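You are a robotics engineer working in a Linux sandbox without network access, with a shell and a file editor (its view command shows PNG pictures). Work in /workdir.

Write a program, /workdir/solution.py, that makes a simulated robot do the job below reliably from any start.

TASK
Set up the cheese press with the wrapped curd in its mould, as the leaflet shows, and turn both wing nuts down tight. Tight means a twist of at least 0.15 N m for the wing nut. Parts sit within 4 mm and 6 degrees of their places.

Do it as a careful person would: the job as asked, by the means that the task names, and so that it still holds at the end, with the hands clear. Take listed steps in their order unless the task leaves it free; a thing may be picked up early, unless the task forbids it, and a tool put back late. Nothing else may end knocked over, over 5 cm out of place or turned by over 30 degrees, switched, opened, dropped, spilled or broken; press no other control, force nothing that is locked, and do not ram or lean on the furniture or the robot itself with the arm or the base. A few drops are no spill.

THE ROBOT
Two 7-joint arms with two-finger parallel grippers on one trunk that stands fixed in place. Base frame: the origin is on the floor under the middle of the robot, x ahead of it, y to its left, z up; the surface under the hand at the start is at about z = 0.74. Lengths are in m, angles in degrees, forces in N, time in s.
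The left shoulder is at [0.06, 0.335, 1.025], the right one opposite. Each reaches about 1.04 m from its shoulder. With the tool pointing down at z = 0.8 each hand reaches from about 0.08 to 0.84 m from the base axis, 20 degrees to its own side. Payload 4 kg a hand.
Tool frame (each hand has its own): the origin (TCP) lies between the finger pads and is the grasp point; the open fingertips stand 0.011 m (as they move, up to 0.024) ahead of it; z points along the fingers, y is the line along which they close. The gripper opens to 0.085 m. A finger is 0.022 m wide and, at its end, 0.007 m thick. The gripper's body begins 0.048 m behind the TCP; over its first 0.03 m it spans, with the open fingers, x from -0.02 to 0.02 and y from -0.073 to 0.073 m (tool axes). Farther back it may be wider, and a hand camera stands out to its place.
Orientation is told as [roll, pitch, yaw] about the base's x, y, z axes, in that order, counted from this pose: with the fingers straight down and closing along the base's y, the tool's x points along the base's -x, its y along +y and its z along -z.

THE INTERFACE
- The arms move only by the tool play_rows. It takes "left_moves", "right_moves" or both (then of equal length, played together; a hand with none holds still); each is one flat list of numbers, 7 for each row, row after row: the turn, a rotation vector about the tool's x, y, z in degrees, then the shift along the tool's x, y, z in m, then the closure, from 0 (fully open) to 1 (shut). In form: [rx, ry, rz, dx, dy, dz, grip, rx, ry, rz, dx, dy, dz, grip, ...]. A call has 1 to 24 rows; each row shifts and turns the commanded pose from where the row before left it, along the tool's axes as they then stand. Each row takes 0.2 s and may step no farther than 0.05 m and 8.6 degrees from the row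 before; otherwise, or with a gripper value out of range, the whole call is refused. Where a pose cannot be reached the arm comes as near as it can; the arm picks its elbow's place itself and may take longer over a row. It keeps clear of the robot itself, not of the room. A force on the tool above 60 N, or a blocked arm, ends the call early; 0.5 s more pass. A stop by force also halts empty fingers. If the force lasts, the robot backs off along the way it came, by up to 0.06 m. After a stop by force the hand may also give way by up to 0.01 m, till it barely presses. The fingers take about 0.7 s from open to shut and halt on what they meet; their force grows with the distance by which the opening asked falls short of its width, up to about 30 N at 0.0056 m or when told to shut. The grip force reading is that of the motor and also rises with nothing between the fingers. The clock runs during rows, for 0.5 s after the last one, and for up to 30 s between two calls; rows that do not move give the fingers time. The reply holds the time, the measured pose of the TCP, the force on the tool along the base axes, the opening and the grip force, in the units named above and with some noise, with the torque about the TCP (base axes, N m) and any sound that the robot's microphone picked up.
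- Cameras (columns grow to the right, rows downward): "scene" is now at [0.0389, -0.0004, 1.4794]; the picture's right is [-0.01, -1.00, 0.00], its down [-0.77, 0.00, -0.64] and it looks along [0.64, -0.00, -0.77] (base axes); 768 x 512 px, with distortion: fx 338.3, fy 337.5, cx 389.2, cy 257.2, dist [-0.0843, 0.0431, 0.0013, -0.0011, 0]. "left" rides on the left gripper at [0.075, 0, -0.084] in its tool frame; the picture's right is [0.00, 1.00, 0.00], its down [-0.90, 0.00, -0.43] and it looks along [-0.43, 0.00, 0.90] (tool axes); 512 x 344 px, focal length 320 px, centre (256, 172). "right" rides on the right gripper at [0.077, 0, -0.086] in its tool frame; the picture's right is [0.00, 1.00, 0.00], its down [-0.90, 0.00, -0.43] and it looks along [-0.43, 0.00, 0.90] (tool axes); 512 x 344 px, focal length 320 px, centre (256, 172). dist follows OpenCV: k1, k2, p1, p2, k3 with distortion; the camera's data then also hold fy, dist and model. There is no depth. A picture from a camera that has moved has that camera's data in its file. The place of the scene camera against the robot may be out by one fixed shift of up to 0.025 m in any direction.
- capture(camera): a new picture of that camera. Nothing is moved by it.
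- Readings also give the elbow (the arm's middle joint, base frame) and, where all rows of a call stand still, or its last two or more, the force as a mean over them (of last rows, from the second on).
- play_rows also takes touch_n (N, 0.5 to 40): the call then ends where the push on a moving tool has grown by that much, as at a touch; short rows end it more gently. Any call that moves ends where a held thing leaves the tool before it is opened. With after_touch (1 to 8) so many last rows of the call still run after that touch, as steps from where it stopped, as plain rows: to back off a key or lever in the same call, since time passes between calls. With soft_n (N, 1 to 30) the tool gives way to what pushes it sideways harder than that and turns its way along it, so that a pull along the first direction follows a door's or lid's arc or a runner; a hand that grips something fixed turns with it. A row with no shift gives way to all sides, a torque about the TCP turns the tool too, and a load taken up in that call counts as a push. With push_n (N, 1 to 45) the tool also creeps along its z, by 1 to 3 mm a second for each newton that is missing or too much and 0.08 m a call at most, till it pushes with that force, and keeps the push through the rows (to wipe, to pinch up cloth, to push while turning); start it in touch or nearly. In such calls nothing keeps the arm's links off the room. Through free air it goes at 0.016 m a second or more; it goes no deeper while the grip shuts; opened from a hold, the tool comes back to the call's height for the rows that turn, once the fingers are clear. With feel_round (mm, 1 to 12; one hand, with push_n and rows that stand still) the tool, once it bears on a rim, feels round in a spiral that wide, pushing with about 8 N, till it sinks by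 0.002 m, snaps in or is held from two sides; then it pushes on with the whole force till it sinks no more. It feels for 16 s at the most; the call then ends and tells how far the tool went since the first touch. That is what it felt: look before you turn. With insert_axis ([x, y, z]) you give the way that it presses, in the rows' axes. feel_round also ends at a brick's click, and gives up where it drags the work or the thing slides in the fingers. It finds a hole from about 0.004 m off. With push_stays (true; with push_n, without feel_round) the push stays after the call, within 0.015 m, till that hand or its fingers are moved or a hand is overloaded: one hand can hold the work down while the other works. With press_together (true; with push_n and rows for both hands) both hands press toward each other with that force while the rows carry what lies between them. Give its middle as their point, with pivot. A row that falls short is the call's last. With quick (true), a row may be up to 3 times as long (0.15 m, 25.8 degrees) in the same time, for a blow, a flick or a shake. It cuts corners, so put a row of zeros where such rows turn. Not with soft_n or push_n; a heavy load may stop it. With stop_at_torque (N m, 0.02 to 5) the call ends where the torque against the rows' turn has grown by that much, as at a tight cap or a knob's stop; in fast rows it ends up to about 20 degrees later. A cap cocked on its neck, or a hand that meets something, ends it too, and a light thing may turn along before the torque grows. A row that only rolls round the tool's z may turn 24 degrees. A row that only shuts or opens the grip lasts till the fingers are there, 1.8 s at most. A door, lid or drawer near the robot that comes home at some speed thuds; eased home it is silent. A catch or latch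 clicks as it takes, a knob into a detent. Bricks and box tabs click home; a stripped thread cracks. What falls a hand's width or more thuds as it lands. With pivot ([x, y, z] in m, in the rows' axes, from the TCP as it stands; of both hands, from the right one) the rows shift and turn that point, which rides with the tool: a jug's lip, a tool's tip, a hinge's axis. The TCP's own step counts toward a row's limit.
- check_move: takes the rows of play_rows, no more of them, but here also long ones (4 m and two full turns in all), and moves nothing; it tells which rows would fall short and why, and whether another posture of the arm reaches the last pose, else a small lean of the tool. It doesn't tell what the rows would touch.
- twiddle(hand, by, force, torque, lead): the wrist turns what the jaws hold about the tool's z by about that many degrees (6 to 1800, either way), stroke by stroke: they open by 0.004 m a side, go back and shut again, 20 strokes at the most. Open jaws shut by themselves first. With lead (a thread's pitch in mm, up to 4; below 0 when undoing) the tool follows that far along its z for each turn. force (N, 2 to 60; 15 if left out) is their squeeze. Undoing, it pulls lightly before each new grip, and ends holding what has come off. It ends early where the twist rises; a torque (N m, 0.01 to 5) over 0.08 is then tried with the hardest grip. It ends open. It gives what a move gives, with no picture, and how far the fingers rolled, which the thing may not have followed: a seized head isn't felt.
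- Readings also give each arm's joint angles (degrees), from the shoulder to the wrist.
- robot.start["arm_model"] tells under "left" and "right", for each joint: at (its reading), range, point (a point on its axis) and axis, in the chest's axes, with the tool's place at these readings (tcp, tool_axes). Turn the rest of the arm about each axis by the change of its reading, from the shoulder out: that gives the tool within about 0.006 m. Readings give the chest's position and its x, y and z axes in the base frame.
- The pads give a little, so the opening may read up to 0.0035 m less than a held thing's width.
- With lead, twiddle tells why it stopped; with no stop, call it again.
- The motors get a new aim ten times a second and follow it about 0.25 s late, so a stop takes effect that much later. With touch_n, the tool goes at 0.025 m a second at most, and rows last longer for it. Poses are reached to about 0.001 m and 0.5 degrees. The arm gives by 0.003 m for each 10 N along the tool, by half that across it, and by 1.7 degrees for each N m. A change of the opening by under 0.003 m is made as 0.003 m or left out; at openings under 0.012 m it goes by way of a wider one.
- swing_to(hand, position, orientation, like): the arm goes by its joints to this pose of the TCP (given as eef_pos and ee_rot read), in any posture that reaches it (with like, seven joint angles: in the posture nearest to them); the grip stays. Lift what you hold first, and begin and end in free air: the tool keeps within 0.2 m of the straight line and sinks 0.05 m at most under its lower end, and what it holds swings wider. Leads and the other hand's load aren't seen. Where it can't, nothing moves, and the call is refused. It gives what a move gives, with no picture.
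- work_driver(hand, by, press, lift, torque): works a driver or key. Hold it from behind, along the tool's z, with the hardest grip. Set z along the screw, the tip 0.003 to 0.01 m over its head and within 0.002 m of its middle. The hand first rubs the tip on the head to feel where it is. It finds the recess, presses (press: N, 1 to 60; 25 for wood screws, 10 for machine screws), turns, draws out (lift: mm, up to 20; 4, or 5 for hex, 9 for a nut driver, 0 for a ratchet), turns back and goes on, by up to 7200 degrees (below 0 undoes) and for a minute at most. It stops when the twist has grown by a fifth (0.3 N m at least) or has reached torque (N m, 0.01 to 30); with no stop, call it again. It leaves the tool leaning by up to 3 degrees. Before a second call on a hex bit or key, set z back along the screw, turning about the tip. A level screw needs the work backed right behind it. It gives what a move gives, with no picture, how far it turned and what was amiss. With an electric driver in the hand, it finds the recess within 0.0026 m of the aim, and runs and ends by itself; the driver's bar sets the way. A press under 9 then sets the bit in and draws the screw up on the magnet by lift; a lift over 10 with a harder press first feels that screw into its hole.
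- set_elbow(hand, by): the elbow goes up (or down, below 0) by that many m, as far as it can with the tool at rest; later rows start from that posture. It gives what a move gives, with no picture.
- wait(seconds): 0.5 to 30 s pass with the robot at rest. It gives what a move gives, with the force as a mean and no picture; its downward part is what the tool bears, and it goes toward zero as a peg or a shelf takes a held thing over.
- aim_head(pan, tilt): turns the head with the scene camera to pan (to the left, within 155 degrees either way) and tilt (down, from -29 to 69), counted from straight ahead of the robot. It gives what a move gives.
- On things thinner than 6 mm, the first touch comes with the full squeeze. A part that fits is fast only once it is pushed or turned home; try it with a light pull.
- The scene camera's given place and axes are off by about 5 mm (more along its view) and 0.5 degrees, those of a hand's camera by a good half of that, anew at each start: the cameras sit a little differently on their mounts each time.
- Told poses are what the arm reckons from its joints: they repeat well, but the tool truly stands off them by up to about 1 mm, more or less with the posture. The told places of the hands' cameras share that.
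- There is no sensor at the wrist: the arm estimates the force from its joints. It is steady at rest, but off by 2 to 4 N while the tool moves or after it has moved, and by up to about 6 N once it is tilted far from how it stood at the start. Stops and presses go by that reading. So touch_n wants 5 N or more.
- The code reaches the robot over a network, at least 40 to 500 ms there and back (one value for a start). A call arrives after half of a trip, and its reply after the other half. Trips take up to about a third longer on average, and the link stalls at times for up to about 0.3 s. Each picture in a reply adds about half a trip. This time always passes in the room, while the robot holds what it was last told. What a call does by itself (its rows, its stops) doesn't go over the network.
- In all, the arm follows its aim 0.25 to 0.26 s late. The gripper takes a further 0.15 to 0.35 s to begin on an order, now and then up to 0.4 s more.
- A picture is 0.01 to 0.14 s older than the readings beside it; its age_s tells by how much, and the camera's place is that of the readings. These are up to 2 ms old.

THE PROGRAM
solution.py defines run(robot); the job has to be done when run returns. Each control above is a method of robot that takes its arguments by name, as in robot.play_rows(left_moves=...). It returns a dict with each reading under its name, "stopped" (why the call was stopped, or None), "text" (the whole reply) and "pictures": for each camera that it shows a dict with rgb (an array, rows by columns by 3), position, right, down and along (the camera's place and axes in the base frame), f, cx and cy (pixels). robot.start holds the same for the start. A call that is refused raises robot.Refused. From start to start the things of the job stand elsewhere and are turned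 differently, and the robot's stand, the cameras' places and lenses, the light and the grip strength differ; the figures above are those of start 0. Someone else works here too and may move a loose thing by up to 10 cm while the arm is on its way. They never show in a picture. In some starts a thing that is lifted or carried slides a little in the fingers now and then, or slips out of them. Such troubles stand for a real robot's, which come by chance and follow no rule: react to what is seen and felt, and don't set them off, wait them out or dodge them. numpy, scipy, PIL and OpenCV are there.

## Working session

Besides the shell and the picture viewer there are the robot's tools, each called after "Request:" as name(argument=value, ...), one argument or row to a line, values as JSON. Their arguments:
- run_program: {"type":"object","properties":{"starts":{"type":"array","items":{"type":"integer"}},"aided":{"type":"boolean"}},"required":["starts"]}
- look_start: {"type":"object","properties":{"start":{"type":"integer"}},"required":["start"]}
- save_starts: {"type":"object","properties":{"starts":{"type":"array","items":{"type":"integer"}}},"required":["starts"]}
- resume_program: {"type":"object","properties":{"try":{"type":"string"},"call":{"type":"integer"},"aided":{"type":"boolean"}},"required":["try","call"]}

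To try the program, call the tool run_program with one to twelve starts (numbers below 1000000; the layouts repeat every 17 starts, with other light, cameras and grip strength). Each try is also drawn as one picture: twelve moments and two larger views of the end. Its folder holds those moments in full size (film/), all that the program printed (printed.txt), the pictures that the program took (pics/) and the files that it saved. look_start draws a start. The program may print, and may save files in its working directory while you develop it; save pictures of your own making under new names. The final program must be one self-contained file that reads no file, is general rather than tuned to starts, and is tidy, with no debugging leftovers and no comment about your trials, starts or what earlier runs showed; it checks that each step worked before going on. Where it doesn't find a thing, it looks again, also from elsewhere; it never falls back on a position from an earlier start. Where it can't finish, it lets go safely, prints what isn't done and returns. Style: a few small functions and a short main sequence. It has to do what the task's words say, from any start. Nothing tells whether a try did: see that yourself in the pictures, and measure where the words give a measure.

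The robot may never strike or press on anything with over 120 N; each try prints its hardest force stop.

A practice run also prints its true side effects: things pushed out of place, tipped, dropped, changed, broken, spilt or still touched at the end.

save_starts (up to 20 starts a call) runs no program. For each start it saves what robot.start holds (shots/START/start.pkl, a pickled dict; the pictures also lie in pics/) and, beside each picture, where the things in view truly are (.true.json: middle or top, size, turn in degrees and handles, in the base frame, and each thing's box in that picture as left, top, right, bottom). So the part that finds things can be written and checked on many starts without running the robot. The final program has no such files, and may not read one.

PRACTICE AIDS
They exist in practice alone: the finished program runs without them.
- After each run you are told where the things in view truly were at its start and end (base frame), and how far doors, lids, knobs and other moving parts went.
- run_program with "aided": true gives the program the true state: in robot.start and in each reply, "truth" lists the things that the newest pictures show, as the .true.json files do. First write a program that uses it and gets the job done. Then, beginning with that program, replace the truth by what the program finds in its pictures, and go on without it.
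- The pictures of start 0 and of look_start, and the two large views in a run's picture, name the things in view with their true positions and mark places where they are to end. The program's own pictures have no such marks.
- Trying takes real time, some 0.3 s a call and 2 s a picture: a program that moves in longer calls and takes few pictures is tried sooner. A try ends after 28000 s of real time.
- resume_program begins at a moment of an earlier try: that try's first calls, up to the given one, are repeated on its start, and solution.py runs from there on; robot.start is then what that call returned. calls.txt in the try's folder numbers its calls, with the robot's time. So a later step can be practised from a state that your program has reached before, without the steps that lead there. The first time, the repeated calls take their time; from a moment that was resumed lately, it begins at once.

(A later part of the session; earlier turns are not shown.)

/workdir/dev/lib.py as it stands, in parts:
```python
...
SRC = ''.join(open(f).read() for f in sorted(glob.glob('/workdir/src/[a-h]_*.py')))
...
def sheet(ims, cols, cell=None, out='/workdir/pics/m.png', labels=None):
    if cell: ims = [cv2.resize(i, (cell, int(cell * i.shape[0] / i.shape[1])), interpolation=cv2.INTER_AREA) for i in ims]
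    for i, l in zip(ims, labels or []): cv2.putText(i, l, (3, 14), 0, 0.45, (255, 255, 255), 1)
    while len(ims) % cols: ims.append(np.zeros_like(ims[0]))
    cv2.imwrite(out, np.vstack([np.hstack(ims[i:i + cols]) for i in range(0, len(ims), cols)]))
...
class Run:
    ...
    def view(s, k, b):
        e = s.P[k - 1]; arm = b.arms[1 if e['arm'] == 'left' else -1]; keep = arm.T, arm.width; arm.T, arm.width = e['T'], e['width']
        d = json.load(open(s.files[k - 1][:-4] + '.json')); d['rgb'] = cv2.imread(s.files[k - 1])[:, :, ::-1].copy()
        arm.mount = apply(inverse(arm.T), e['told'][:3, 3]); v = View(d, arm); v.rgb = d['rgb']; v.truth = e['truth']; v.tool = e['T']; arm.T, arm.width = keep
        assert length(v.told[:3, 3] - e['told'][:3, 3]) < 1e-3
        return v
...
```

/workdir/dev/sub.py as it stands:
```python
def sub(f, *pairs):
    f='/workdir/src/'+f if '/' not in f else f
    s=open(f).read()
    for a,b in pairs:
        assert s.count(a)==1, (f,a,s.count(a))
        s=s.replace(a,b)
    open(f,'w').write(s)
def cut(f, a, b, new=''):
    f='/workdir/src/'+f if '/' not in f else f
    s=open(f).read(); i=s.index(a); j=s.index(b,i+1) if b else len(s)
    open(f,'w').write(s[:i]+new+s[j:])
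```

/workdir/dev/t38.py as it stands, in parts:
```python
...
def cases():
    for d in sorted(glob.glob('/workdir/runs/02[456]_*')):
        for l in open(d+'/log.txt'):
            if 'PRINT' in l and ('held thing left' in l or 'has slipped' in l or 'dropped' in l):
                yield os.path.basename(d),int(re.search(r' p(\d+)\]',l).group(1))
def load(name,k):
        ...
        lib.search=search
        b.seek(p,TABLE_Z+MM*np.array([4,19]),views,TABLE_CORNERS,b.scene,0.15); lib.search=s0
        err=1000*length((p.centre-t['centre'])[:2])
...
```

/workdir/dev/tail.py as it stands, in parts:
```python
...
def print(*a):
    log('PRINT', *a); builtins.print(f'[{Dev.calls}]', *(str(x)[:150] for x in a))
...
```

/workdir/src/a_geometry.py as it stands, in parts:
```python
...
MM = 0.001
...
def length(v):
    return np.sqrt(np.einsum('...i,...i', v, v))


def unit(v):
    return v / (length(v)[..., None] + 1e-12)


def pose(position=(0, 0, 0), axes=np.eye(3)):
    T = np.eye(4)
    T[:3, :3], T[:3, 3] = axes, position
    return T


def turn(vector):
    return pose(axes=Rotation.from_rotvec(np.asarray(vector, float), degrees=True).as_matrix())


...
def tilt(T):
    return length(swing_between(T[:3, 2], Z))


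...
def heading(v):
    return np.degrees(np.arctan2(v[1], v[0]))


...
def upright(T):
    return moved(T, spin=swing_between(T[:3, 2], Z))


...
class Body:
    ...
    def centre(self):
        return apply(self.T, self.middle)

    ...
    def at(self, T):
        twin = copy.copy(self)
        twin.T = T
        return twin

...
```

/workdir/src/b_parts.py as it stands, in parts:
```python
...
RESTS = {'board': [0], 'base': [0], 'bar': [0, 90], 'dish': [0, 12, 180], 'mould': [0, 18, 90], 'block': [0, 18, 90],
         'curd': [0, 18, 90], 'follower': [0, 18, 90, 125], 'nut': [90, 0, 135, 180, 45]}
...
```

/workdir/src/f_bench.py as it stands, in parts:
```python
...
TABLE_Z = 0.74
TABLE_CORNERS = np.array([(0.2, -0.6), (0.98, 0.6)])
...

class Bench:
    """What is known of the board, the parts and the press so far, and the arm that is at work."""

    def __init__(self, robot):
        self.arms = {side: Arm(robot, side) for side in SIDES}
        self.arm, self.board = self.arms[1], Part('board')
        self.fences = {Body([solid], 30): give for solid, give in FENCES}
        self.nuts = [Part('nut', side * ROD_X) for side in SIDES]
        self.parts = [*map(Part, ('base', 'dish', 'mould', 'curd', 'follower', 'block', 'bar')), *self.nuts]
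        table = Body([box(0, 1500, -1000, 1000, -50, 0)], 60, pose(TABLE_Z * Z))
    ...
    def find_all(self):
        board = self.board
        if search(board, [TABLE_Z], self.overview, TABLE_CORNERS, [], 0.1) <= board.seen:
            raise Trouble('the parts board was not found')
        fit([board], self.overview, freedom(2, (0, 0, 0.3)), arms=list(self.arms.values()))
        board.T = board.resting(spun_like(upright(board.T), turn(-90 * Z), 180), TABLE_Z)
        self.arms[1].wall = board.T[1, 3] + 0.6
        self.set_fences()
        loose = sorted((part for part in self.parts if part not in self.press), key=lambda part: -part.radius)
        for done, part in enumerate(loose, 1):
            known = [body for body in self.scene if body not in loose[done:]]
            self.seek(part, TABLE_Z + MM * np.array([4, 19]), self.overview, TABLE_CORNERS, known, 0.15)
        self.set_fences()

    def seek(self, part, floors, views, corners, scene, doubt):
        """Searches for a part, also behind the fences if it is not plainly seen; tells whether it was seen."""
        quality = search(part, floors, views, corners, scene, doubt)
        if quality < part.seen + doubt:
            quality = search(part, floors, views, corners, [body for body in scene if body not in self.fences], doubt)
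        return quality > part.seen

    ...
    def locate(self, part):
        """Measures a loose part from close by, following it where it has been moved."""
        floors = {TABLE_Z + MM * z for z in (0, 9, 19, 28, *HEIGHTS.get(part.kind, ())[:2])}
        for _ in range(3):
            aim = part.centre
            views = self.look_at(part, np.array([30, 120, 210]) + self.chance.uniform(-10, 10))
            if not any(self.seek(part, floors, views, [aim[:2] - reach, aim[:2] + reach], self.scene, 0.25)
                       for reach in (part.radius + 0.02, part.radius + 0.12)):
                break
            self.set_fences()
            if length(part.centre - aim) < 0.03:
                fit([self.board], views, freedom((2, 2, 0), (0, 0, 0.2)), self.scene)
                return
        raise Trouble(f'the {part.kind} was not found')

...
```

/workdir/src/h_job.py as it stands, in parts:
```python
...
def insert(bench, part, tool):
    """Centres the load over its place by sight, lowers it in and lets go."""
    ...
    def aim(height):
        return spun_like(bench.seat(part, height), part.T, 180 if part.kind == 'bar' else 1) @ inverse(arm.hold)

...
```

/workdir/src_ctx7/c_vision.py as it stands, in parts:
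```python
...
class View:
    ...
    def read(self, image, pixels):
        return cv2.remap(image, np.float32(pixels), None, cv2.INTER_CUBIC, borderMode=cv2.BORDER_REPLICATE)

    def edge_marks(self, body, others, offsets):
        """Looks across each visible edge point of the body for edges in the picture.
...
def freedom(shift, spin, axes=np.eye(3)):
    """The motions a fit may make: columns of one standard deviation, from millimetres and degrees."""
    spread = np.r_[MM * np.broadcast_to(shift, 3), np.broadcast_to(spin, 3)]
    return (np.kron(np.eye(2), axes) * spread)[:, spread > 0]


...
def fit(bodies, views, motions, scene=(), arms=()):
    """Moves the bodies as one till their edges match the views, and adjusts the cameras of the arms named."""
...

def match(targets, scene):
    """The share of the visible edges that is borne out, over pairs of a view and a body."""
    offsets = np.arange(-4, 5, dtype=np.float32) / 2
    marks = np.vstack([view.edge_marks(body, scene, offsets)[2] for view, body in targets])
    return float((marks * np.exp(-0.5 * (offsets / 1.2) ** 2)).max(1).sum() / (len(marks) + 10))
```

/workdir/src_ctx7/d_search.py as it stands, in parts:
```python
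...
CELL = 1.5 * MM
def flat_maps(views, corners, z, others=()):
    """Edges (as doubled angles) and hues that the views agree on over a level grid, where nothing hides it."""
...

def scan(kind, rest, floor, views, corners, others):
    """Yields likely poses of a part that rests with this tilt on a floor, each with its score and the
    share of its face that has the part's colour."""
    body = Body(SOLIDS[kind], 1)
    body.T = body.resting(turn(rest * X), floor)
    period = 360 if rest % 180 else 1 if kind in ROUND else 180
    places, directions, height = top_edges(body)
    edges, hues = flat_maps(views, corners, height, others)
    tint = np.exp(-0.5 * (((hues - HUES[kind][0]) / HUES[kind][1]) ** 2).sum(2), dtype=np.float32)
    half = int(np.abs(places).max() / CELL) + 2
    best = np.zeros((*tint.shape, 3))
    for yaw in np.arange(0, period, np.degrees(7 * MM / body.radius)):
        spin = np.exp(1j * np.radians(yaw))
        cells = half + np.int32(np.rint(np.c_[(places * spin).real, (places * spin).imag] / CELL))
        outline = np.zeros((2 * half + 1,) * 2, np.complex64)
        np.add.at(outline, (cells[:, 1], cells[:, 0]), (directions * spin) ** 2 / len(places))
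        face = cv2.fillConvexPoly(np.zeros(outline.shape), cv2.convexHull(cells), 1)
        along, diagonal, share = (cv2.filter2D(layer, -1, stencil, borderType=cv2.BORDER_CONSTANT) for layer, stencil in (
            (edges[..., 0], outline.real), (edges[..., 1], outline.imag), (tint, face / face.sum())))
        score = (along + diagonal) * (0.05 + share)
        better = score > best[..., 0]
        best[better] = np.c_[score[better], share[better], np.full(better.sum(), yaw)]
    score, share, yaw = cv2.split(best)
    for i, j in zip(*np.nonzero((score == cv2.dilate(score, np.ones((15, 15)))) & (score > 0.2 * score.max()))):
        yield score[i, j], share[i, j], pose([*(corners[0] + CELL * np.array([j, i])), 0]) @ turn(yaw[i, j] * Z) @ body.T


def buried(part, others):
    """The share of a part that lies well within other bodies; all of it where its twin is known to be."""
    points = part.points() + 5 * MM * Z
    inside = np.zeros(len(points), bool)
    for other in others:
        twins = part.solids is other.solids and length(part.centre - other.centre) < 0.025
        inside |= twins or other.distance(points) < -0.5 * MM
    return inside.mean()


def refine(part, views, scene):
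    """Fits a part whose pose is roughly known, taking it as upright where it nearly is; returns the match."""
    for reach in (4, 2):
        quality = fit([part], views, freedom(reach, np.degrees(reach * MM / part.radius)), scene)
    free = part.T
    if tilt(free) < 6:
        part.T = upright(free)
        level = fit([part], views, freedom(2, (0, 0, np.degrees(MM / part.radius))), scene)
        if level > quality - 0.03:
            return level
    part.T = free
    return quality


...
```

```bash
cd /workdir && export OMP_NUM_THREADS=1 OPENBLAS_NUM_THREADS=1 && cat > dev/t39.py <<'EOF'
import sys; sys.path.insert(0,'/workdir/dev')
from t38 import *
C=list(cases())
for i in map(int,sys.argv[1:]):
    r,b,p,views,t=load(*C[i]); others=[o for o in b.scene if o is not p and o not in b.fences]; t0=time.time()
    L=[]
    for rest in RESTS[p.kind][:1]:
        for floor in TABLE_Z+MM*np.array([4,19,34]): L+=[(s,sh,T,floor) for s,sh,T in scan(p.kind,rest,floor,views,TABLE_CORNERS,others)]
    L.sort(key=lambda x:-x[0]); print(i,p.kind,t['centre'],t['tilt'],t['yaw'],f'{time.time()-t0:.0f}s')
    for s,sh,T,f in L[:8]: print(f'   {s:.3f} {sh:.2f} floor {f:.3f} d {1000*length((p.at(T).centre-t["centre"])[:2]):.0f} yaw {heading(T[:,0]):.0f} buried {buried(p.at(T),others):.2f}')
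EOF
python dev/t39.py 7 29 30 52 28 20 23 37
```

```text
7 base [0.428, 0.001, 0.841] 12 -2.0 20s
   0.210 0.41 floor 0.759 d 32 yaw 0 buried 0.06
   0.189 0.57 floor 0.759 d 77 yaw 0 buried 0.00
   0.188 0.62 floor 0.759 d 492 yaw 0 buried 0.00
   0.187 0.62 floor 0.759 d 501 yaw 0 buried 0.00
   0.186 0.62 floor 0.744 d 504 yaw 0 buried 0.00
   0.185 0.62 floor 0.744 d 509 yaw 0 buried 0.00
   0.185 0.63 floor 0.744 d 499 yaw 0 buried 0.00
   0.182 0.62 floor 0.774 d 486 yaw 0 buried 0.00
29 base [0.459, -0.005, 0.841] 20 -73.0 21s
   0.219 0.67 floor 0.774 d 447 yaw 0 buried 0.00
   0.215 0.67 floor 0.759 d 453 yaw 0 buried 0.00
   0.214 0.65 floor 0.759 d 534 yaw 0 buried 0.00
   0.211 0.67 floor 0.744 d 456 yaw 0 buried 0.00
   0.210 0.65 floor 0.774 d 524 yaw 0 buried 0.00
   0.206 0.67 floor 0.744 d 460 yaw 0 buried 0.00
   0.202 0.64 floor 0.774 d 486 yaw 0 buried 0.00
   0.202 0.66 floor 0.774 d 442 yaw 0 buried 0.00
30 base [0.551, -0.045, 0.853] 21 -108.0 17s
   0.229 0.48 floor 0.759 d 24 yaw 72 buried 0.01
   0.224 0.52 floor 0.774 d 23 yaw 72 buried 0.00
   0.220 0.69 floor 0.744 d 485 yaw 0 buried 0.00
   0.210 0.69 floor 0.744 d 485 yaw 0 buried 0.00
   0.210 0.67 floor 0.759 d 487 yaw 0 buried 0.00
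   0.209 0.69 floor 0.759 d 481 yaw 0 buried 0.00
   0.209 0.65 floor 0.774 d 499 yaw 0 buried 0.00
   0.207 0.70 floor 0.744 d 487 yaw 0 buried 0.00
52 bar [0.497, 0.084, 0.764] 25 -172.0 13s
   0.312 0.90 floor 0.744 d 118 yaw 89 buried 0.00
   0.299 0.92 floor 0.774 d 370 yaw 89 buried 0.00
   0.299 0.91 floor 0.744 d 268 yaw 89 buried 0.00
   0.298 0.92 floor 0.744 d 336 yaw 89 buried 0.00
   0.298 0.93 floor 0.744 d 377 yaw 89 buried 0.00
   0.297 0.92 floor 0.759 d 310 yaw 89 buried 0.00
   0.297 0.92 floor 0.744 d 303 yaw 89 buried 0.00
   0.297 0.93 floor 0.744 d 359 yaw 89 buried 0.00
28 nut [0.458, -0.128, 0.754] 41 164.0 6s
   0.108 0.36 floor 0.759 d 9 yaw -156 buried 0.00
   0.085 0.22 floor 0.774 d 391 yaw 167 buried 0.00
   0.080 0.21 floor 0.774 d 395 yaw 19 buried 0.00
   0.078 0.14 floor 0.744 d 409 yaw 148 buried 0.00
   0.078 0.17 floor 0.774 d 259 yaw -64 buried 0.00
   0.077 0.36 floor 0.774 d 12 yaw -156 buried 0.00
   0.077 0.23 floor 0.774 d 134 yaw -156 buried 0.00
   0.076 0.22 floor 0.759 d 381 yaw -45 buried 0.00
20 follower [0.424, 0.282, 0.757] 126 59.0 2s
   0.256 0.71 floor 0.744 d 171 yaw 0 buried 0.05
   0.191 0.62 floor 0.759 d 175 yaw 0 buried 0.22
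   0.170 0.65 floor 0.744 d 227 yaw 0 buried 0.24
   0.160 0.69 floor 0.774 d 137 yaw 0 buried 0.49
   0.157 0.67 floor 0.744 d 369 yaw 0 buried 0.22
   0.136 0.82 floor 0.744 d 306 yaw 0 buried 0.00
   0.130 0.62 floor 0.774 d 125 yaw 0 buried 0.29
   0.128 0.82 floor 0.744 d 638 yaw 0 buried 0.00
23 follower [0.36, 0.086, 0.795] 32 -18.0 2s
   0.222 0.75 floor 0.744 d 157 yaw 0 buried 0.17
   0.164 0.61 floor 0.744 d 155 yaw 0 buried 0.23
   0.163 0.66 floor 0.774 d 69 yaw 0 buried 0.50
   0.162 0.63 floor 0.759 d 157 yaw 0 buried 0.24
   0.147 0.88 floor 0.744 d 398 yaw 0 buried 0.00
   0.142 0.74 floor 0.744 d 223 yaw 0 buried 0.23
   0.136 0.72 floor 0.744 d 404 yaw 0 buried 0.02
   0.134 0.59 floor 0.744 d 31 yaw 0 buried 0.39
37 follower [0.366, 0.086, 0.795] 30 144.0 2s
   0.200 0.69 floor 0.744 d 218 yaw 0 buried 0.07
   0.188 0.65 floor 0.774 d 66 yaw 0 buried 0.45
   0.171 0.68 floor 0.744 d 200 yaw 0 buried 0.23
   0.159 0.53 floor 0.759 d 221 yaw 0 buried 0.20
   0.155 0.66 floor 0.744 d 150 yaw 0 buried 0.24
   0.146 0.71 floor 0.744 d 265 yaw 0 buried 0.00
   0.142 0.72 floor 0.759 d 268 yaw 0 buried 0.00
   0.140 0.86 floor 0.744 d 406 yaw 0 buried 0.00
```

```bash
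cd /workdir && export OMP_NUM_THREADS=1 OPENBLAS_NUM_THREADS=1 && cat > dev/t40.py <<'EOF'
import sys; sys.path.insert(0,'/workdir/dev')
from t38 import *
C=list(cases()); ims=[]
for i in map(int,sys.argv[1:]):
    r,b,p,views,t=load(*C[i]); others=[o for o in b.scene if o is not p and o not in b.fences]
    e,h=flat_maps(views,TABLE_CORNERS,0.77,others)
    im=np.uint8(np.clip(128+np.dstack([-300*h[...,1],0*h[...,0],700*h[...,0]]),0,255)); im[...,1]=np.uint8(np.clip(128-400*h[...,0],0,255))
    c=(np.array(t['centre'][:2])-TABLE_CORNERS[0])/CELL; cv2.circle(im,tuple(map(int,c)),4,(255,255,255),-1)
    c=(p.centre[:2]-TABLE_CORNERS[0])/CELL; cv2.circle(im,tuple(map(int,c)),4,(0,0,0),-1)
    ims.append(np.ascontiguousarray(im.transpose(1,0,2)[::-1,::-1]))
sheet(ims,2,700)
EOF
python dev/t40.py 7 29 30 52 28 20
```

```text
(no output)
```

View /workdir/pics/m.png

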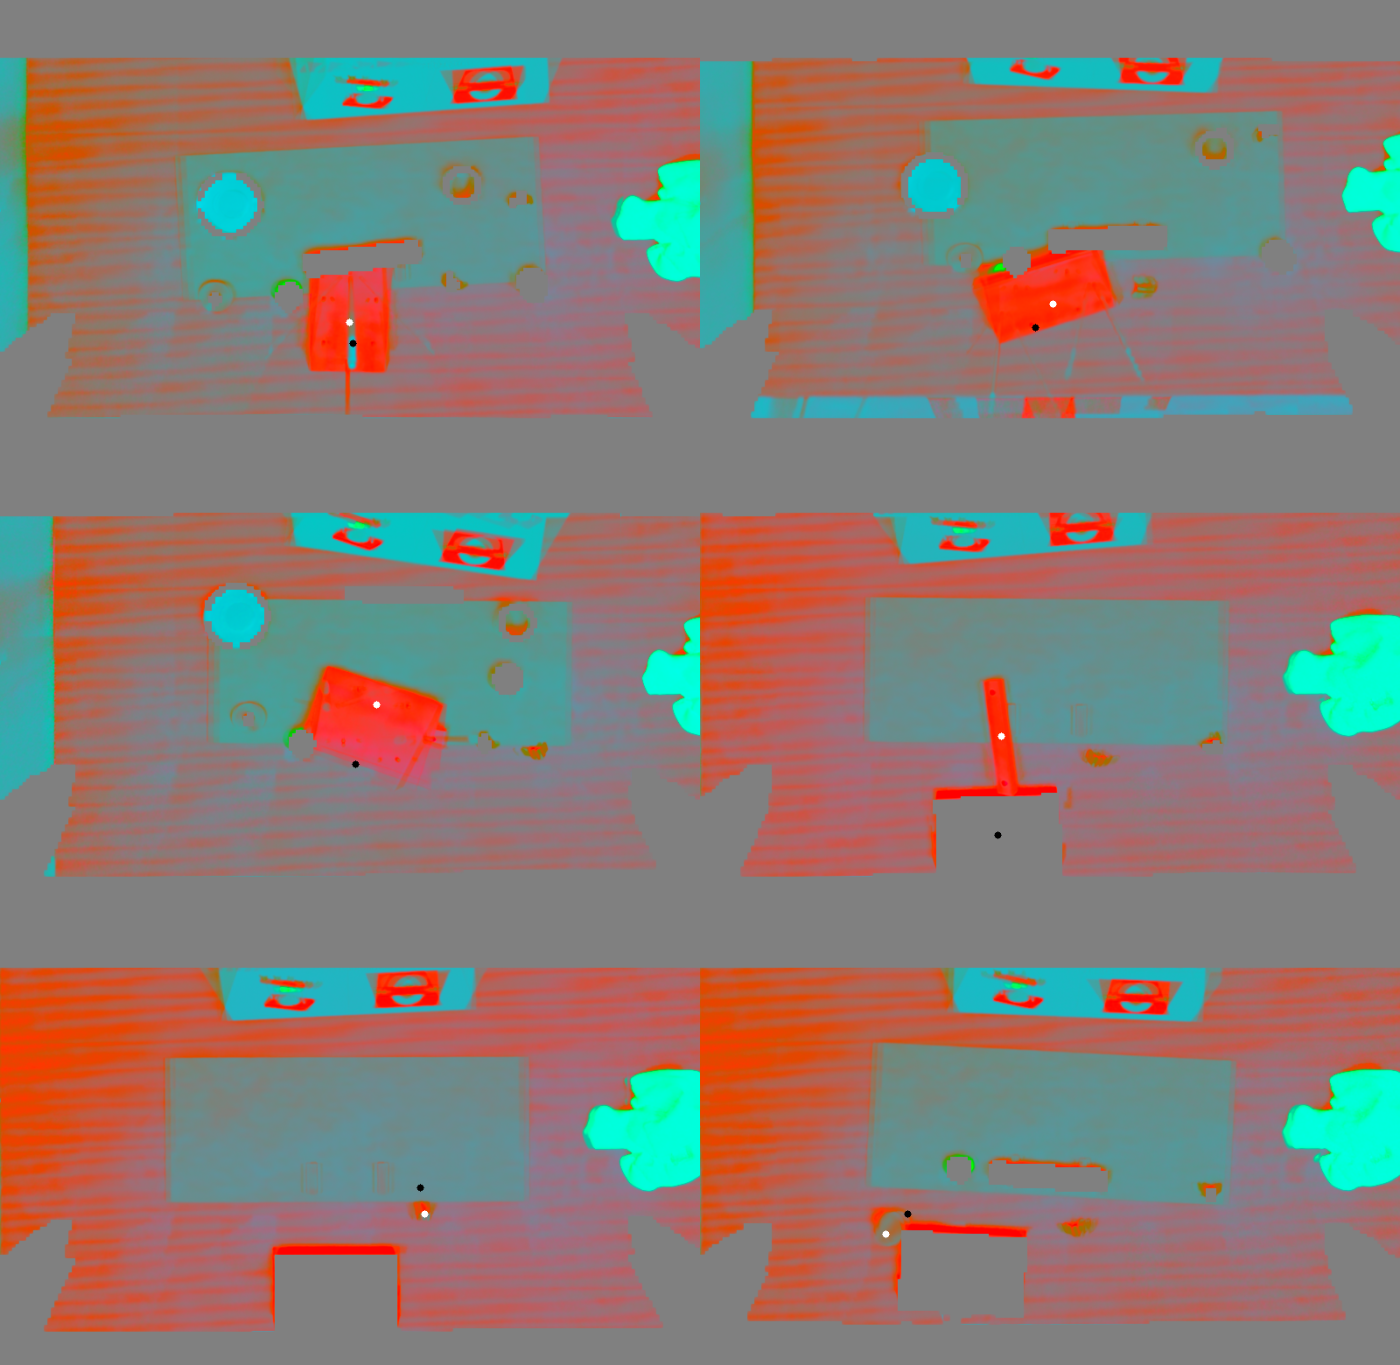

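```bash
cd /workdir && export OMP_NUM_THREADS=1 OPENBLAS_NUM_THREADS=1 && cat > dev/t41.py <<'EOF'
import sys; sys.path.insert(0,'/workdir/dev')
from t38 import *
import scipy.linalg
def weakest(p,views,scene):
    offsets=np.arange(-4,5,dtype=np.float32)/2
    R=[v.edge_marks(p,scene,offsets) for v in views]; n=unit(np.vstack([r[1] for r in R])[:,:2]); m=np.vstack([r[2] for r in R])
    s=(m*np.exp(-0.5*(offsets/1.2)**2)).max(1)
    return scipy.linalg.eigh(n.T*s@n,n.T@n+5*np.eye(2))[0][0]
C=list(cases()); rng=np.random.default_rng(0)
for i in map(int,sys.argv[1:]):
    r,b,p,views,t=load(*C[i]); others=[o for o in b.scene if o is not p and o not in b.fences]
    L=[]
    for floor in TABLE_Z+MM*np.array([4,19]): L+=[(s,sh,T,floor) for s,sh,T in scan(p.kind,RESTS[p.kind][0],floor,views,np.array(t['centre'][:2])+[[-.15],[.15]],others)]
    L.sort(key=lambda x:-x[0]); d=[length((p.at(l[2]).centre-t['centre'])[:2]) for l in L]
    j=next(j for j in range(len(L)) if d[j]<0.3*p.radius+0.01)
    print(i,p.kind,t['tilt'],'rank',j,'d',round(1000*d[j]),'yaw',round(heading(L[j][2][:,0])),t['yaw'])
    vs=sorted(views,key=lambda v:-unit(p.at(L[j][2]).centre-v.T[:3,3])@v.T[:3,2])[:5]
    for reach in (8,16):
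        out=[]; t0=time.time()
        for n in range(12):
            p.T=L[j][2]; c=p.centre; sg=min(np.degrees(0.02/p.radius),50)
            p.T=pose(c+rng.normal(0,.08*p.radius,3))@turn(rng.normal(0,sg,3)*[1,1,.5])@pose(-c)@p.T
            for rr in (reach,reach): fit([p],vs,freedom(min(rr,p.radius/MM/4),min(np.degrees(rr*MM/p.radius),15)),b.scene)
            q=refine(p,vs,b.scene); out.append((q,weakest(p,vs,b.scene),1000*length((p.centre-t['centre'])[:2]),tilt(p.T)))
        out.sort(reverse=True); print('  ',reach,f'{time.time()-t0:.0f}s',' | '.join('%.2f %.2f e%.0f t%.0f'%o for o in out[:6]),flush=True)
EOF
(python dev/t41.py 7 29 30 52 > /tmp/o1 & python dev/t41.py 28 20 23 37 > /tmp/o2 2>&1; wait); cat /tmp/o1 /tmp/o2
```

```text
7 base 12 rank 1 d 32 yaw 0 -2.0
   8 16s 0.79 0.78 e1 t12 | 0.79 0.78 e1 t12 | 0.79 0.78 e1 t12 | 0.79 0.78 e1 t12 | 0.44 0.42 e16 t7 | 0.38 0.38 e24 t5
   16 14s 0.79 0.78 e1 t12 | 0.79 0.78 e1 t12 | 0.79 0.78 e1 t12 | 0.79 0.78 e1 t12 | 0.79 0.78 e1 t12 | 0.79 0.78 e1 t12
29 base 20 rank 4 d 5 yaw 108 -73.0
   8 16s 0.79 0.74 e1 t20 | 0.79 0.74 e1 t20 | 0.79 0.74 e1 t20 | 0.79 0.74 e1 t20 | 0.79 0.74 e1 t20 | 0.79 0.74 e1 t20
   16 18s 0.79 0.74 e1 t20 | 0.79 0.74 e1 t20 | 0.79 0.74 e1 t20 | 0.79 0.74 e1 t20 | 0.79 0.74 e1 t20 | 0.79 0.74 e1 t20
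30 base 21 rank 0 d 24 yaw 72 -108.0
   8 15s 0.81 0.78 e1 t21 | 0.81 0.78 e1 t21 | 0.81 0.78 e1 t21 | 0.81 0.78 e1 t21 | 0.81 0.78 e1 t21 | 0.81 0.78 e1 t21
   16 16s 0.81 0.78 e1 t21 | 0.81 0.78 e1 t21 | 0.81 0.78 e1 t21 | 0.81 0.78 e1 t21 | 0.81 0.78 e1 t21 | 0.81 0.78 e1 t21
52 bar 25 rank 1 d 36 yaw 8 -172.0
   8 9s 0.41 0.18 e34 t9 | 0.40 0.18 e34 t9 | 0.40 0.05 e35 t9 | 0.40 0.19 e35 t9 | 0.37 0.21 e26 t9 | 0.35 0.22 e40 t0
   16 10s 0.79 0.79 e1 t23 | 0.79 0.79 e1 t23 | 0.79 0.79 e1 t23 | 0.79 0.79 e1 t23 | 0.79 0.79 e1 t23 | 0.79 0.79 e1 t23
28 nut 41 rank 0 d 9 yaw -156 164.0
   8 8s 0.48 0.32 e10 t67 | 0.38 0.33 e9 t141 | 0.38 0.29 e14 t66 | 0.36 0.32 e9 t79 | 0.35 0.29 e7 t106 | 0.35 0.32 e10 t105
   16 7s 0.42 0.34 e6 t64 | 0.39 0.38 e4 t149 | 0.38 0.33 e9 t141 | 0.38 0.33 e9 t141 | 0.35 0.33 e10 t105 | 0.32 0.27 e3 t81
20 follower 126 rank 4 d 8 yaw 0 59.0
   8 7s 0.43 0.39 e14 t38 | 0.42 0.39 e14 t38 | 0.42 0.39 e14 t38 | 0.42 0.38 e14 t38 | 0.42 0.39 e15 t36 | 0.40 0.36 e15 t31
   16 5s 0.57 0.52 e1 t128 | 0.47 0.45 e19 t51 | 0.47 0.45 e19 t52 | 0.47 0.44 e19 t51 | 0.44 0.37 e9 t143 | 0.42 0.39 e14 t38
23 follower 32 rank 3 d 9 yaw 0 -18.0
   8 8s 0.74 0.71 e1 t31 | 0.74 0.71 e1 t30 | 0.74 0.71 e1 t31 | 0.74 0.71 e1 t31 | 0.55 0.50 e11 t143 | 0.54 0.52 e7 t36
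   16 8s 0.74 0.71 e1 t31 | 0.74 0.71 e1 t30 | 0.43 0.18 e14 t41 | 0.40 0.36 e0 t61 | 0.38 0.37 e7 t41 | 0.37 0.34 e7 t48
37 follower 30 rank 1 d 9 yaw 0 144.0
   8 9s 0.70 0.12 e10 t41 | 0.68 0.66 e1 t29 | 0.67 0.65 e1 t29 | 0.53 0.47 e13 t140 | 0.51 0.49 e5 t36 | 0.50 0.48 e5 t36
   16 9s 0.67 0.66 e1 t29 | 0.67 0.66 e1 t29 | 0.51 0.48 e5 t36 | 0.51 0.48 e5 t36 | 0.50 0.48 e5 t36 | 0.50 0.48 e5 t36
```

```bash
cd /workdir && export OMP_NUM_THREADS=1 OPENBLAS_NUM_THREADS=1 && cat > dev/t42.py <<'EOF'
import sys; sys.path.insert(0,'/workdir/dev')
from t38 import *
import lib, inspect
S=SRC[SRC.index('def scan('):SRC.index('def buried(')]
V={'old':S,
 'hp':S.replace("    tint =","    edges = edges - cv2.blur(edges, (15, 15))\n    tint ="),
 'bal':S.replace("(directions * spin) ** 2 / len(places)","(directions * spin) ** 2 * (1 - 0.8 * (directions ** 2 * np.conj((directions ** 2).mean())).real) / len(places)"),
}
V['both']=V['bal'].replace("    tint =","    edges = edges - cv2.blur(edges, (15, 15))\n    tint =")
C=list(cases()); fm=lib.flat_maps; cache={}
def flat(views,corners,z,others=()):
    k=(id(views),round(z,4))
    if k not in cache: cache[k]=fm(views,corners,z,others)
    return cache[k]
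lib.flat_maps=flat
for i in map(int,sys.argv[1:]):
    r,b,p,views,t=load(*C[i]); others=[o for o in b.scene if o is not p and o not in b.fences]; out=[]; cache.clear()
    for name,src in V.items():
        exec(src,lib.__dict__); L=[]
        rest=min(RESTS[p.kind],key=lambda a:abs(a-t['tilt'])) if t['tilt']>60 else RESTS[p.kind][0]
        for floor in TABLE_Z+MM*np.array([4,19]): L+=list(lib.scan(p.kind,rest,floor,views,TABLE_CORNERS,others))
        L.sort(key=lambda x:-x[0]); L=[l for l in L[:60] if buried(p.at(l[2]),others)<.3]; d=[length((p.at(l[2]).centre-t['centre'])[:2]) for l in L]
        j=next((j for j in range(len(L)) if d[j]<0.3*p.radius+0.01),-1); g=next(j for j in range(len(L)) if d[j]>0.3*p.radius+0.01)
        out.append(f'{name} rank {j} {L[j][0]/L[g][0]:.2f}')
    print(i,p.kind,t['tilt'],' | '.join(out),flush=True)
EOF
(python dev/t42.py 7 29 30 52 2 3 12 > /tmp/o1 2>&1 & python dev/t42.py 28 20 23 37 18 25 32 56 34 41 42 8 > /tmp/o2 2>&1; wait); cat /tmp/o1 /tmp/o2
```

```text
7 base 12 old rank 0 1.11 | hp rank 21 0.77 | bal rank 0 1.16 | both rank 5 0.78
29 base 20 old rank -1 0.63 | hp rank -1 0.76 | bal rank -1 0.64 | both rank -1 0.75
30 base 21 old rank 0 1.04 | hp rank 6 0.91 | bal rank 0 1.12 | both rank 1 0.94
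52 bar 25 old rank 54 0.70 | hp rank -1 0.60 | bal rank 7 0.76 | both rank 55 0.63
2 bar 90 old rank 0 1.41 | hp rank 6 0.93 | bal rank 0 1.54 | both rank 0 1.12
3 base 3 old rank 0 1.71 | hp rank 0 1.57 | bal rank 0 1.79 | both rank 0 1.50
12 base 10 old rank 0 1.65 | hp rank 0 1.12 | bal rank 0 1.56 | both rank 0 1.14
28 nut 41 old rank 0 1.39 | hp rank 0 1.29 | bal rank 0 1.36 | both rank 0 1.33
20 follower 126 old rank -1 0.73 | hp rank -1 0.74 | bal rank -1 0.72 | both rank -1 0.79
23 follower 32 old rank -1 0.38 | hp rank -1 0.47 | bal rank -1 0.38 | both rank -1 0.47
37 follower 30 old rank 11 0.55 | hp rank 15 0.49 | bal rank 11 0.55 | both rank 15 0.49
18 bar 90 old rank 0 1.51 | hp rank 0 1.19 | bal rank 0 1.70 | both rank 0 1.30
25 bar 0 old rank 0 1.50 | hp rank 0 1.37 | bal rank 0 2.10 | both rank 0 1.75
32 bar 173 old rank -1 0.73 | hp rank -1 0.53 | bal rank 12 0.89 | both rank -1 0.61
56 bar 171 old rank -1 0.75 | hp rank -1 0.68 | bal rank 5 0.79 | both rank -1 0.73
34 nut 90 old rank 0 3.14 | hp rank 0 3.01 | bal rank 0 3.19 | both rank 0 2.98
41 mould 78 old rank 2 0.95 | hp rank 2 0.87 | bal rank 2 0.95 | both rank 2 0.87
42 mould 90 old rank 0 1.79 | hp rank 0 1.79 | bal rank 0 1.79 | both rank 0 1.79
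8 follower 0 old rank 0 2.79 | hp rank 0 3.64 | bal rank 0 2.79 | both rank 0 3.64
```

```bash
cd /workdir && export OMP_NUM_THREADS=1 OPENBLAS_NUM_THREADS=1 && python - <<'EOF'
s=open('dev/t42.py').read()
a=s.index("V={'old'"); b=s.index("C=list(cases())")
s=s[:a]+'''B=S.replace("half = int(np.abs(places).max() / CELL) + 2","half = int(np.abs(places).max() / CELL) + 12").replace("        better =","""        band = cv2.dilate(face, np.ones((21, 21))) - cv2.dilate(face, np.ones((7, 7)))
        contrast = length(cv2.filter2D(hues, -1, face / face.sum() - band / band.sum()) / (0.1, 0.3))
        score = SCORE
        better =""")
V={'old':S,'mul':B.replace('SCORE','score * (0.3 + np.minimum(contrast, 1))'),'add':B.replace('SCORE','(along + diagonal + 0.3 * np.minimum(contrast, 1)) * (0.05 + share)'),
'mul2':B.replace('SCORE','score * (0.1 + np.minimum(contrast, 1))')}
'''+s[b:]
open('dev/t42.py','w').write(s)
EOF
(python dev/t42.py 7 29 30 52 2 3 12 5 15 49 54 > /tmp/o1 2>&1 & python dev/t42.py 28 20 23 37 18 25 32 56 34 41 42 8 1 > /tmp/o2 2>&1; wait); cat /tmp/o1 /tmp/o2
```

```text
7 base 12 old rank 0 1.11 | mul rank 0 1.42 | add rank 2 0.98 | mul2 rank 0 1.48
29 base 20 old rank -1 0.63 | mul rank 32 0.48 | add rank -1 0.55 | mul2 rank 27 0.48
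30 base 21 old rank 0 1.04 | mul rank 0 1.16 | add rank 8 0.95 | mul2 rank 0 1.17
52 bar 25 old rank 54 0.70 | mul rank 7 0.87 | add rank 20 0.79 | mul2 rank 7 0.87
2 bar 90 old rank 0 1.41 | mul rank 0 1.60 | add rank 0 1.27 | mul2 rank 0 1.60
3 base 3 old rank 0 1.71 | mul rank 0 2.03 | add rank 0 1.50 | mul2 rank 0 2.10
12 base 10 old rank 0 1.65 | mul rank 0 2.09 | add rank 0 1.27 | mul2 rank 0 2.09
5 follower 0 old rank 0 2.03 | mul rank 0 1.81 | add rank 0 1.69 | mul2 rank 0 1.58
15 follower 0 old rank 0 1.45 | mul rank 0 1.54 | add rank 0 1.29 | mul2 rank 0 1.26
49 follower 0 old rank 0 2.57 | mul rank 0 2.92 | add rank 0 1.87 | mul2 rank 0 2.70
54 follower 0 old rank 0 2.00 | mul rank 0 1.84 | add rank 0 1.64 | mul2 rank 0 1.57
28 nut 41 old rank 0 1.39 | mul rank 0 1.39 | add rank 0 1.54 | mul2 rank 0 1.39
20 follower 126 old rank -1 0.73 | mul rank -1 0.61 | add rank -1 0.70 | mul2 rank -1 0.56
23 follower 32 old rank -1 0.38 | mul rank -1 0.34 | add rank -1 0.55 | mul2 rank -1 0.31
37 follower 30 old rank 11 0.55 | mul rank 2 0.68 | add rank 29 0.62 | mul2 rank 1 0.68
18 bar 90 old rank 0 1.51 | mul rank 0 1.53 | add rank 0 1.28 | mul2 rank 0 1.53
25 bar 0 old rank 0 1.50 | mul rank 0 1.44 | add rank 0 1.32 | mul2 rank 0 1.42
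32 bar 173 old rank -1 0.73 | mul rank 26 0.73 | add rank 47 0.72 | mul2 rank 21 0.72
56 bar 171 old rank -1 0.75 | mul rank -1 0.61 | add rank 49 0.80 | mul2 rank 51 0.58
34 nut 90 old rank 0 3.14 | mul rank 0 3.14 | add rank 0 2.65 | mul2 rank 0 3.14
41 mould 78 old rank 2 0.95 | mul rank 2 0.95 | add rank 1 0.99 | mul2 rank 2 0.95
42 mould 90 old rank 0 1.79 | mul rank 0 1.79 | add rank 0 1.49 | mul2 rank 0 1.79
8 follower 0 old rank 0 2.79 | mul rank 0 2.24 | add rank 0 2.03 | mul2 rank 0 1.96
1 curd 0 old rank 0 2.55 | mul rank 0 2.46 | add rank 0 2.01 | mul2 rank 0 2.38
```

```bash
cd /workdir && export OMP_NUM_THREADS=1 OPENBLAS_NUM_THREADS=1 && python - <<'EOF'
import sys; sys.path.insert(0,'dev')
from sub import *
cut('c_vision.py','def match(',None,'''def support(targets, scene):
    """How well each visible edge point is borne out, over pairs of a view and a body, and which way it faces."""
    offsets = np.arange(-4, 5, dtype=np.float32) / 2
    _, rates, marks = map(np.vstack, zip(*(view.edge_marks(body, scene, offsets) for view, body in targets)))
    return (marks * np.exp(-0.5 * (offsets / 1.2) ** 2)).max(1), unit(rates[:, :2])


def match(targets, scene):
    """The share of the visible edges that is borne out."""
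    borne, _ = support(targets, scene)
    return float(borne.sum() / (len(borne) + 10))


''')
cut('d_search.py','def refine(',None,'''def refine(part, views, scene, reaches=(4, 2)):
    """Fits a part whose pose is roughly known, taking it as upright where it nearly is; returns the match."""
    for reach in reaches:
        spin = np.degrees(reach * MM / part.radius)
        quality = fit([part], views, freedom(min(reach, part.radius / MM / 4), min(spin, 15)), scene)
    free = part.T
    if tilt(free) < 6:
        part.T = upright(free)
        level = fit([part], views, freedom(2, (0, 0, np.degrees(MM / part.radius))), scene)
        if level > quality - 0.03:
            return level
    part.T = free
    return quality


def weakest_match(part, views, scene):
    """The match of the edges that face the worst way: poor where a part merely lies along some other edge."""
    borne, facing = support([(view, part) for view in views], scene)
    weights = (facing @ [np.cos(np.arange(12) * np.pi / 12), np.sin(np.arange(12) * np.pi / 12)]) ** 2
    return (borne @ weights / (weights.sum(0) + 5)).min()


def guesses(part, floors, views, areas, others):
    """Yields poses to fit a part from, each with a handicap and the fit's reaches.

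    First comes the last known pose, then what the views suggest for each way of resting, and then poses
    tumbled at random about those, for a part that has come to lie aslant."""
    seeds, chance = [part.T], np.random.default_rng(0)
    yield part.T, 0, (4, 2)
    for corners, (rank, rest) in itertools.product(areas, enumerate(RESTS[part.kind])):
        likely = sorted((found for floor in floors for found in scan(part.kind, rest, floor, views, corners, others)),
                        key=lambda found: -found[0])[:30]
        likely = [found for found in likely if buried(part.at(found[2]), others) < 0.3][:5]
        seeds += [T for _, _, T in likely[:1 if rank else 5]]
        for score, share, T in likely:
            if score > 0.4 * likely[0][0]:
                yield T, max(0.25 - 1.25 * share, 0) + 0.03 * (rank > 0), (4, 2)
    for T in 3 * seeds:
        centre, spin = part.at(T).centre, min(np.degrees(0.02 / part.radius), 50) * np.array([1, 1, 0.5])
        tumble = pose(chance.normal(centre, 0.08 * part.radius)) @ turn(chance.normal(0, spin)) @ pose(-centre)
        yield tumble @ T, 0.06, (16, 16, 4, 2)


def search(part, floors, views, areas, scene, doubt):
    """Puts the part where it matches the views best, clear of the rest of the scene; returns the match.

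    The search goes on while the match is within the doubt of too poor. Unseen, the part stays where it was."""
    others = [body for body in scene if body is not part]
    best, place = part.seen, part.T
    for part.T, handicap, reaches in guesses(part, floors, views, areas, others):
        quality = min(refine(part, views, scene, reaches), weakest_match(part, views, scene) + 0.06)
        if (quality := quality - handicap - 1.5 * buried(part, others)) > best:
            best, place = quality, part.T
        if best > part.seen + doubt:
            break
    part.T = place
    return best


''')
sub('f_bench.py',
 ("search(board, [TABLE_Z], self.overview, TABLE_CORNERS, [], 0.1)","search(board, [TABLE_Z], self.overview, [TABLE_CORNERS], [], 0.1)"),
 ("            self.seek(part, TABLE_Z + MM * np.array([4, 19]), self.overview, TABLE_CORNERS, known, 0.15)",
  "            areas = [around(part, 0.1)] * (part.T[2, 3] > 0) + [TABLE_CORNERS]\n            self.seek(part, TABLE_Z + MM * np.array([4, 19]), self.overview, areas, known, 0.15)"),
 ("def seek(self, part, floors, views, corners, scene, doubt):","def seek(self, part, floors, views, areas, scene, doubt):"),
 ("quality = search(part, floors, views, corners, scene, doubt)","quality = search(part, floors, views, areas, scene, doubt)"),
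 ("search(part, floors, views, corners, [body","search(part, floors, views, areas, [body"),
 ('''            if not any(self.seek(part, floors, views, [aim[:2] - reach, aim[:2] + reach], self.scene, 0.25)
                       for reach in (part.radius + 0.02, part.radius + 0.12)):
''','''            if not self.seek(part, floors, views, [around(part, 0.02), around(part, 0.12)], self.scene, 0.25):
'''),
 ('''class Bench:
''','''def around(part, margin):
    """The corners of a square about a part."""
    return part.centre[:2] + (part.radius + margin) * np.array([[-1], [1]])


class Bench:
'''))
sub('dev/t38.py',("views,TABLE_CORNERS,b.scene","views,[around(p,.1),TABLE_CORNERS],b.scene"))
EOF
(timeout 570 python dev/t38.py odd > /tmp/o1 2>&1 & timeout 570 python dev/t38.py even > /tmp/o2 2>&1; wait); sort -n /tmp/o1 /tmp/o2 | cut -d' ' -f1,4- | sed 's/foot [0-9.]* //' | paste - - | column -t -s$'\t'
```

```text
bash: column: command not found
```

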